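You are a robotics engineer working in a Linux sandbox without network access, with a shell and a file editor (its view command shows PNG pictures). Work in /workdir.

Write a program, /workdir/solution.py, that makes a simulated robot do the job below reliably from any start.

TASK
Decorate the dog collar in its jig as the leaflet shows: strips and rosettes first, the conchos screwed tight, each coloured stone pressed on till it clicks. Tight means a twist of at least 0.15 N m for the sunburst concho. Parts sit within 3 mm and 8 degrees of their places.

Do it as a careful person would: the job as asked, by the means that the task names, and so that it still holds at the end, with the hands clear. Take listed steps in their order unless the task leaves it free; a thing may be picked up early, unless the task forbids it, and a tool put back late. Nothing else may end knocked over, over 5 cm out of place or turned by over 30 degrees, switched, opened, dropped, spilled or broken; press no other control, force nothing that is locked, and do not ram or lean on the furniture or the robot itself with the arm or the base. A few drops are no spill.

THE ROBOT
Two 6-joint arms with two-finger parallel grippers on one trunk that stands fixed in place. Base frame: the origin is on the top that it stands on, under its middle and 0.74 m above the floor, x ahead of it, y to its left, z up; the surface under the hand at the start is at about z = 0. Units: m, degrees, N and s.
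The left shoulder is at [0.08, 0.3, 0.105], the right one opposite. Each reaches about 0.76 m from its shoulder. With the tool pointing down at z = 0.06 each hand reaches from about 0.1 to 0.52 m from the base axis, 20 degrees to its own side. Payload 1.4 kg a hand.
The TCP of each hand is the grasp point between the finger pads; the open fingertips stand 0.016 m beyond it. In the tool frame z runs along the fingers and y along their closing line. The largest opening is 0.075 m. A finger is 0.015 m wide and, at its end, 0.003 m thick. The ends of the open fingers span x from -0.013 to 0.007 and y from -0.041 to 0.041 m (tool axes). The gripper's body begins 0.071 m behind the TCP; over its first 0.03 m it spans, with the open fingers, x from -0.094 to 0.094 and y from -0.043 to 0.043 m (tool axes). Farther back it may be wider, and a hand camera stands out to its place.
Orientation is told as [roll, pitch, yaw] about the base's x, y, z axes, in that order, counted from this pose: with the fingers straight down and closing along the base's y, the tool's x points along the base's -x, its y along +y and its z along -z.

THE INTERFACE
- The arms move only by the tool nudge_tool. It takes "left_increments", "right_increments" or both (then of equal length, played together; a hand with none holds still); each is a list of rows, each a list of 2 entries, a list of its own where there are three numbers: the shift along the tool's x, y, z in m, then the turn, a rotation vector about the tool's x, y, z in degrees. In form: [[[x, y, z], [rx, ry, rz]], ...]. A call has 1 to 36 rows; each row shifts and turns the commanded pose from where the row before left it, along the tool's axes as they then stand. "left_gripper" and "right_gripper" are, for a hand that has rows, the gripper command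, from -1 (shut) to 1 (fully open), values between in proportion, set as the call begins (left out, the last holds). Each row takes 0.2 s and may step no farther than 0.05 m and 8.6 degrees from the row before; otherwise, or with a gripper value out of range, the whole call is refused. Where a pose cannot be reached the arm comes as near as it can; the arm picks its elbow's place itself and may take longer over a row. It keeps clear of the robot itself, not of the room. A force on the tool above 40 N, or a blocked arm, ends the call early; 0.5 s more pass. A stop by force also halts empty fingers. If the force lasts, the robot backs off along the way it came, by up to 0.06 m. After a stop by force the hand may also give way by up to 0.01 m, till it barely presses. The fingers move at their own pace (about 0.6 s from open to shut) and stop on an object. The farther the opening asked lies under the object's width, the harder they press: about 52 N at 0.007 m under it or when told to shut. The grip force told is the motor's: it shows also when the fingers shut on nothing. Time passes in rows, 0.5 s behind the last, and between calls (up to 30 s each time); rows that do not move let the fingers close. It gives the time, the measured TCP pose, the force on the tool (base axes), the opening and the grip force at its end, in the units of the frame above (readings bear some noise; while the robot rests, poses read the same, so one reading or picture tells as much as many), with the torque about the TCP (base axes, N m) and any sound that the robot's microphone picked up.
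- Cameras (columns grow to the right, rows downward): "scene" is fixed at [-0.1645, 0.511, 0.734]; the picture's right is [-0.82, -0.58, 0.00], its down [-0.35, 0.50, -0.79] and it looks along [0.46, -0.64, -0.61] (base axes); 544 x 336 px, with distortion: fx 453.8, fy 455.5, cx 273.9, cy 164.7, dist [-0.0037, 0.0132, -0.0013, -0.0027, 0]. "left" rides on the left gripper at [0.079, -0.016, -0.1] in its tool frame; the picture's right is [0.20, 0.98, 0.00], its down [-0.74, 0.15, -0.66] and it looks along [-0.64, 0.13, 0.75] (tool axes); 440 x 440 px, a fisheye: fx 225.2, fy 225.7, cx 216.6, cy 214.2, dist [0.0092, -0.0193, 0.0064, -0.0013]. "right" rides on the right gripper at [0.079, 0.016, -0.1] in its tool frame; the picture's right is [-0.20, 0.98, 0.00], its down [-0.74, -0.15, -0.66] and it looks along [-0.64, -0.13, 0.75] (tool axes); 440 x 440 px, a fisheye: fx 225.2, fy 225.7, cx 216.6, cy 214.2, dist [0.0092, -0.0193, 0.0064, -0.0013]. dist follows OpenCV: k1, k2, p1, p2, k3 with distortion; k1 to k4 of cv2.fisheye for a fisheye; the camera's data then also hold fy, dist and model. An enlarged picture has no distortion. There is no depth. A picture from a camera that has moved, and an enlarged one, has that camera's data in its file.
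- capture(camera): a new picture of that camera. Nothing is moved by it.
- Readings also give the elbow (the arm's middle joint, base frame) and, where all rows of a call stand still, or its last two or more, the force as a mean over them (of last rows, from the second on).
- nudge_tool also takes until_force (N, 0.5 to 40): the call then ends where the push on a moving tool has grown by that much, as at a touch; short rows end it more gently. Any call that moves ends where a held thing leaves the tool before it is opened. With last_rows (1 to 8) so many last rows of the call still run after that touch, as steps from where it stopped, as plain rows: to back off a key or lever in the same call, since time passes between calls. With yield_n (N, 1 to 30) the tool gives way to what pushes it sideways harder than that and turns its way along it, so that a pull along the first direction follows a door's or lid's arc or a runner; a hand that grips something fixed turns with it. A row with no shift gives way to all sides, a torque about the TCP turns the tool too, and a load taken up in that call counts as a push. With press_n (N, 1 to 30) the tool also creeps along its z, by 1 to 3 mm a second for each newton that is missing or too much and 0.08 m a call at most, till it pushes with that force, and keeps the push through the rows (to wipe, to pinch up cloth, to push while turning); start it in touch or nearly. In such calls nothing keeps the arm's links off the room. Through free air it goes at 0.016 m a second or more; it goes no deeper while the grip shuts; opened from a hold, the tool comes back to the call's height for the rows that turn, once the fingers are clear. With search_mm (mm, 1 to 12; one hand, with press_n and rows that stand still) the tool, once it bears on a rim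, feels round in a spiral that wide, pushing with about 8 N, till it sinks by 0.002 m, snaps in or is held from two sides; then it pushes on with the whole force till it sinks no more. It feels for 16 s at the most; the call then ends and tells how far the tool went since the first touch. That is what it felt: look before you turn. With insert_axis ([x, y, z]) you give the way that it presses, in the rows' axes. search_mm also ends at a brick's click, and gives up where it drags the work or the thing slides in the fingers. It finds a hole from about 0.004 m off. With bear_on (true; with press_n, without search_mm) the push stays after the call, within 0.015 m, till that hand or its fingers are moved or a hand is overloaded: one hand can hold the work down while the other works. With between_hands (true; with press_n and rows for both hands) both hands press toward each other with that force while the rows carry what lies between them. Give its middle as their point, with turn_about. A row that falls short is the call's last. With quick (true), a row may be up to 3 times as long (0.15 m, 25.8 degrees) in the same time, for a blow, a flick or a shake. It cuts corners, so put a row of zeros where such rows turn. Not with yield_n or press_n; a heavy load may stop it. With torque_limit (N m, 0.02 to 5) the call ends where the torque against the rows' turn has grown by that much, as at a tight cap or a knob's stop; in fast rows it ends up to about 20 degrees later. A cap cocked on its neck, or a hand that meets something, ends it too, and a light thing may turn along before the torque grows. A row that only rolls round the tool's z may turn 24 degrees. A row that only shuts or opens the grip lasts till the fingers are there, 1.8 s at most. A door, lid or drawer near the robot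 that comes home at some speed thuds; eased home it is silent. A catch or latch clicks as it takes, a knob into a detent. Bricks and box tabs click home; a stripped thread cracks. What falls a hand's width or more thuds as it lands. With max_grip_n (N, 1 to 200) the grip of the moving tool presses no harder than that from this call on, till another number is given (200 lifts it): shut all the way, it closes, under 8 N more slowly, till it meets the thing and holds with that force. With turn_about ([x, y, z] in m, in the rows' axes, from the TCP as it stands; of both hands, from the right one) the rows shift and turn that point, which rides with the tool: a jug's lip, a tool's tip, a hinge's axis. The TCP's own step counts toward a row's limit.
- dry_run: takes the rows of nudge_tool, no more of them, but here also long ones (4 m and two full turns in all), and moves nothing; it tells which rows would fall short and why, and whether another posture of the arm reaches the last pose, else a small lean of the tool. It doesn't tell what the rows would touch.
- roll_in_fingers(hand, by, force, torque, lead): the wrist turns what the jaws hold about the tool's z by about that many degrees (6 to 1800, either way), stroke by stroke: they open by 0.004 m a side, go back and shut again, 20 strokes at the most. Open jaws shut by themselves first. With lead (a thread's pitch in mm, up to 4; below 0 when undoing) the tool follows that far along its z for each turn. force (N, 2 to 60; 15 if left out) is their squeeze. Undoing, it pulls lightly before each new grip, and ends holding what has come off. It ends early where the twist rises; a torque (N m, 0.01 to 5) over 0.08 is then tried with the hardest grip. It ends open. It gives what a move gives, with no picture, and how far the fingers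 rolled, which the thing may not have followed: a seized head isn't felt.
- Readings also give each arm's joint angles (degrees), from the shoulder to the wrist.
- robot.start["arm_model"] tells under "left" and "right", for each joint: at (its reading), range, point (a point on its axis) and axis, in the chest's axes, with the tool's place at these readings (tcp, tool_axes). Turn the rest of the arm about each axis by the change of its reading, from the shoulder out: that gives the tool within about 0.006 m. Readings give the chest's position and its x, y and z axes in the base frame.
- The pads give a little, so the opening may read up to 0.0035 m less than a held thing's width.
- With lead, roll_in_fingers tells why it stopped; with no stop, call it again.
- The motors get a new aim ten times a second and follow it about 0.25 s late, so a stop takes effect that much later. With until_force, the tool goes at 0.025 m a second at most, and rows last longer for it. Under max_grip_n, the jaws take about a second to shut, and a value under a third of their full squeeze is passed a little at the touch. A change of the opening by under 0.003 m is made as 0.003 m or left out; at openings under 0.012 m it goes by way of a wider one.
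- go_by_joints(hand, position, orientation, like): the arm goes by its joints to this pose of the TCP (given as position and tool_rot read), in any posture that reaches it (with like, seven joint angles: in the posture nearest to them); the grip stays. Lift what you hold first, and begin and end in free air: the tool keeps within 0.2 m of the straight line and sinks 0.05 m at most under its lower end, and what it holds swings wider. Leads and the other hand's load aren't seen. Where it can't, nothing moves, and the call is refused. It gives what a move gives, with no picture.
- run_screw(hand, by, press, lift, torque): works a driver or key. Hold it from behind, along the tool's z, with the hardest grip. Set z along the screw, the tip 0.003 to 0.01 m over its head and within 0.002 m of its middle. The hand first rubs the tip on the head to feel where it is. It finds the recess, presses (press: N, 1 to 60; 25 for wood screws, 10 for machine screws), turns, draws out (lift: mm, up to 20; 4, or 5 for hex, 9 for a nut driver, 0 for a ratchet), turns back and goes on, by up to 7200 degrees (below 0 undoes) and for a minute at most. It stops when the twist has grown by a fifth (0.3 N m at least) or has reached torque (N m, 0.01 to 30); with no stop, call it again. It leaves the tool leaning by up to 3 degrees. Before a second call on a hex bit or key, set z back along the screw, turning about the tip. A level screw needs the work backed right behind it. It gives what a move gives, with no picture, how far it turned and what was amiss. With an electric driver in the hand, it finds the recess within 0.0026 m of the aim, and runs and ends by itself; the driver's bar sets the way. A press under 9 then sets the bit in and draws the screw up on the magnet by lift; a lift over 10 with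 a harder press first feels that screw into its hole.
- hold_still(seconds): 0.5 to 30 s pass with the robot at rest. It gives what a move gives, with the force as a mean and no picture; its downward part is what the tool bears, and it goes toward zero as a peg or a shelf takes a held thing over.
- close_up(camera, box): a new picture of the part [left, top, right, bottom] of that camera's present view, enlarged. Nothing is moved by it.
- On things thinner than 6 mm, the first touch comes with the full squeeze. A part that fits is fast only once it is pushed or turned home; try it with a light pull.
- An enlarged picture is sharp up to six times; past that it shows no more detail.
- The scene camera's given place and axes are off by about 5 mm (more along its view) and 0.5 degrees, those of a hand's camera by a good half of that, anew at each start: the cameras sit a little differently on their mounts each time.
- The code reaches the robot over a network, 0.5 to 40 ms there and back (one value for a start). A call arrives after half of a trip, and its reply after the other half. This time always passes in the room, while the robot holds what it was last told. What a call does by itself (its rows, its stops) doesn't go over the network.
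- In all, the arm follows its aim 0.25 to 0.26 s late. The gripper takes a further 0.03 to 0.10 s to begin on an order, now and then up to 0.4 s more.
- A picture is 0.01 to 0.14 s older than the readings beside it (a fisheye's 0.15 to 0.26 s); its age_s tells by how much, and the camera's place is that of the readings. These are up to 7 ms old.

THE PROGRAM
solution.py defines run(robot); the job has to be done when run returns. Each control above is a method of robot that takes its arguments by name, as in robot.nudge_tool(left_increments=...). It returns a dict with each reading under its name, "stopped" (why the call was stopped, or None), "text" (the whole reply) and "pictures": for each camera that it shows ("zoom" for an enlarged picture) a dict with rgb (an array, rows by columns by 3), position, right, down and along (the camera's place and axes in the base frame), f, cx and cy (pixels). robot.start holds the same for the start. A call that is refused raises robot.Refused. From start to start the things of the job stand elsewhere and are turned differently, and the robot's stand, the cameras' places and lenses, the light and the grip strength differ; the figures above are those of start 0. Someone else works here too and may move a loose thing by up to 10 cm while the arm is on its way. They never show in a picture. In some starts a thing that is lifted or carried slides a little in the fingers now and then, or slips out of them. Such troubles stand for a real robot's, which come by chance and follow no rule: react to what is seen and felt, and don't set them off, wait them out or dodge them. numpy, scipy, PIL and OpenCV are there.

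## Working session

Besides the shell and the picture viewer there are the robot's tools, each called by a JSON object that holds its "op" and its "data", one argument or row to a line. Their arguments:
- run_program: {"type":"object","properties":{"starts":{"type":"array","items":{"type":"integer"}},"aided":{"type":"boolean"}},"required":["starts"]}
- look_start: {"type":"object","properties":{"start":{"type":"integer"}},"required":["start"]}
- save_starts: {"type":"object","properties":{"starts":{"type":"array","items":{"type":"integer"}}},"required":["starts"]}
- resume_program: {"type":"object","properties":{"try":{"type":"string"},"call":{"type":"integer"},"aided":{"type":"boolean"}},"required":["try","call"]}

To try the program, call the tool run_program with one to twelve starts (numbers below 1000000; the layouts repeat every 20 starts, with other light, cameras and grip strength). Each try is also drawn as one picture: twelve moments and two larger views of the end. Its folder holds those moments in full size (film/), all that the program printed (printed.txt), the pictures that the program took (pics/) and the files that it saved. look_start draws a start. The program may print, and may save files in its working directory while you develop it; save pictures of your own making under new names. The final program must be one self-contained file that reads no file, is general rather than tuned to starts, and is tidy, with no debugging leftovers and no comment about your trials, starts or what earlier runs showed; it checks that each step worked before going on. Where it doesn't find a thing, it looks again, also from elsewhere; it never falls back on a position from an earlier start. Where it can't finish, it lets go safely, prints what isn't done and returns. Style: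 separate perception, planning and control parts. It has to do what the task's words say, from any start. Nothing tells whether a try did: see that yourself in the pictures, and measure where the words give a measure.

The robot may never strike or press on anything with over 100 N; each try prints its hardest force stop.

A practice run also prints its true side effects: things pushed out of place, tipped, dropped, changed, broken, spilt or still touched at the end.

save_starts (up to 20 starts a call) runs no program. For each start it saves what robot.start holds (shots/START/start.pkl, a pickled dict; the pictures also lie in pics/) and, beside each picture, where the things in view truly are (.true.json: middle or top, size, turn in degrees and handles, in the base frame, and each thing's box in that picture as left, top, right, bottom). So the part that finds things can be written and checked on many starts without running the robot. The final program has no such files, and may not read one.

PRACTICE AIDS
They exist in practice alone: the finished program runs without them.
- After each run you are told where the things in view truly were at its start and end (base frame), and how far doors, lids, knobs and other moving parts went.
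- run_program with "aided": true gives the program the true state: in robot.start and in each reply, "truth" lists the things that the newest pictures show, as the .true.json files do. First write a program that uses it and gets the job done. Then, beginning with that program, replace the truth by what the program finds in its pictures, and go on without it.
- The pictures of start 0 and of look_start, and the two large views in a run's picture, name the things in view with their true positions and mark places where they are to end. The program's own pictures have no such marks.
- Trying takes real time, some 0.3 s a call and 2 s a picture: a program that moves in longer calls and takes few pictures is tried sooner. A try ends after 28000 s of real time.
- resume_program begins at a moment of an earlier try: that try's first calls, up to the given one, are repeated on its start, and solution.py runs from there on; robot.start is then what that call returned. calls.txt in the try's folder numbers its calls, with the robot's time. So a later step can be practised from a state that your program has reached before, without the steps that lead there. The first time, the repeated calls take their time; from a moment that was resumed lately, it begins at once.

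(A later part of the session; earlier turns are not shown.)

View /workdir/pics/ro.png

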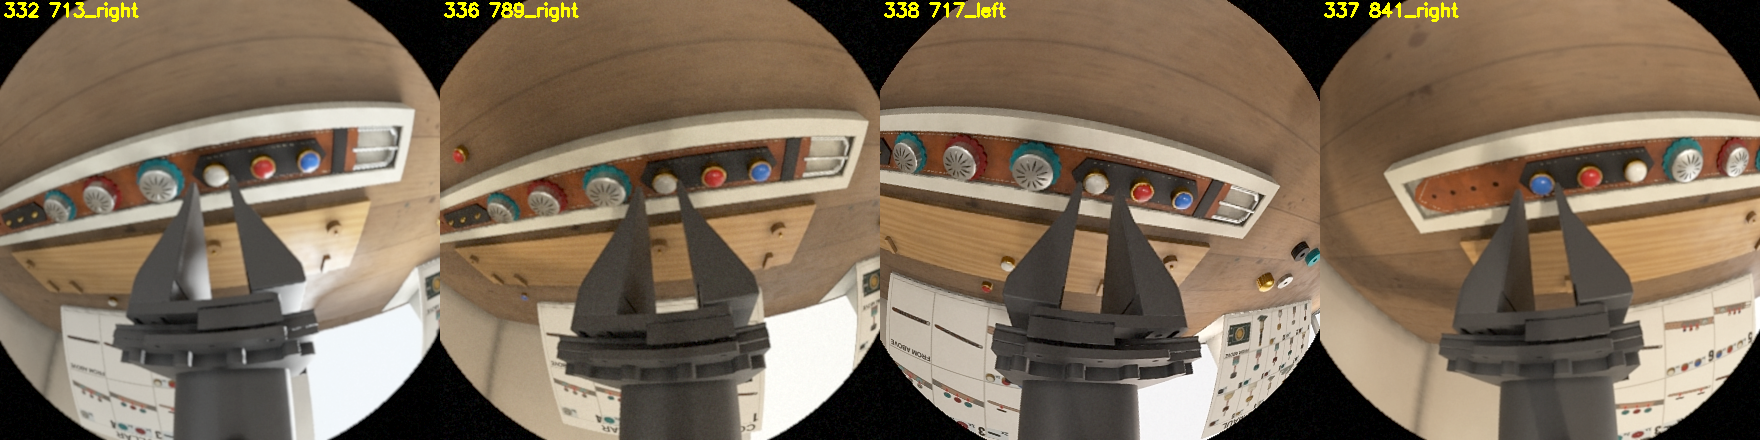

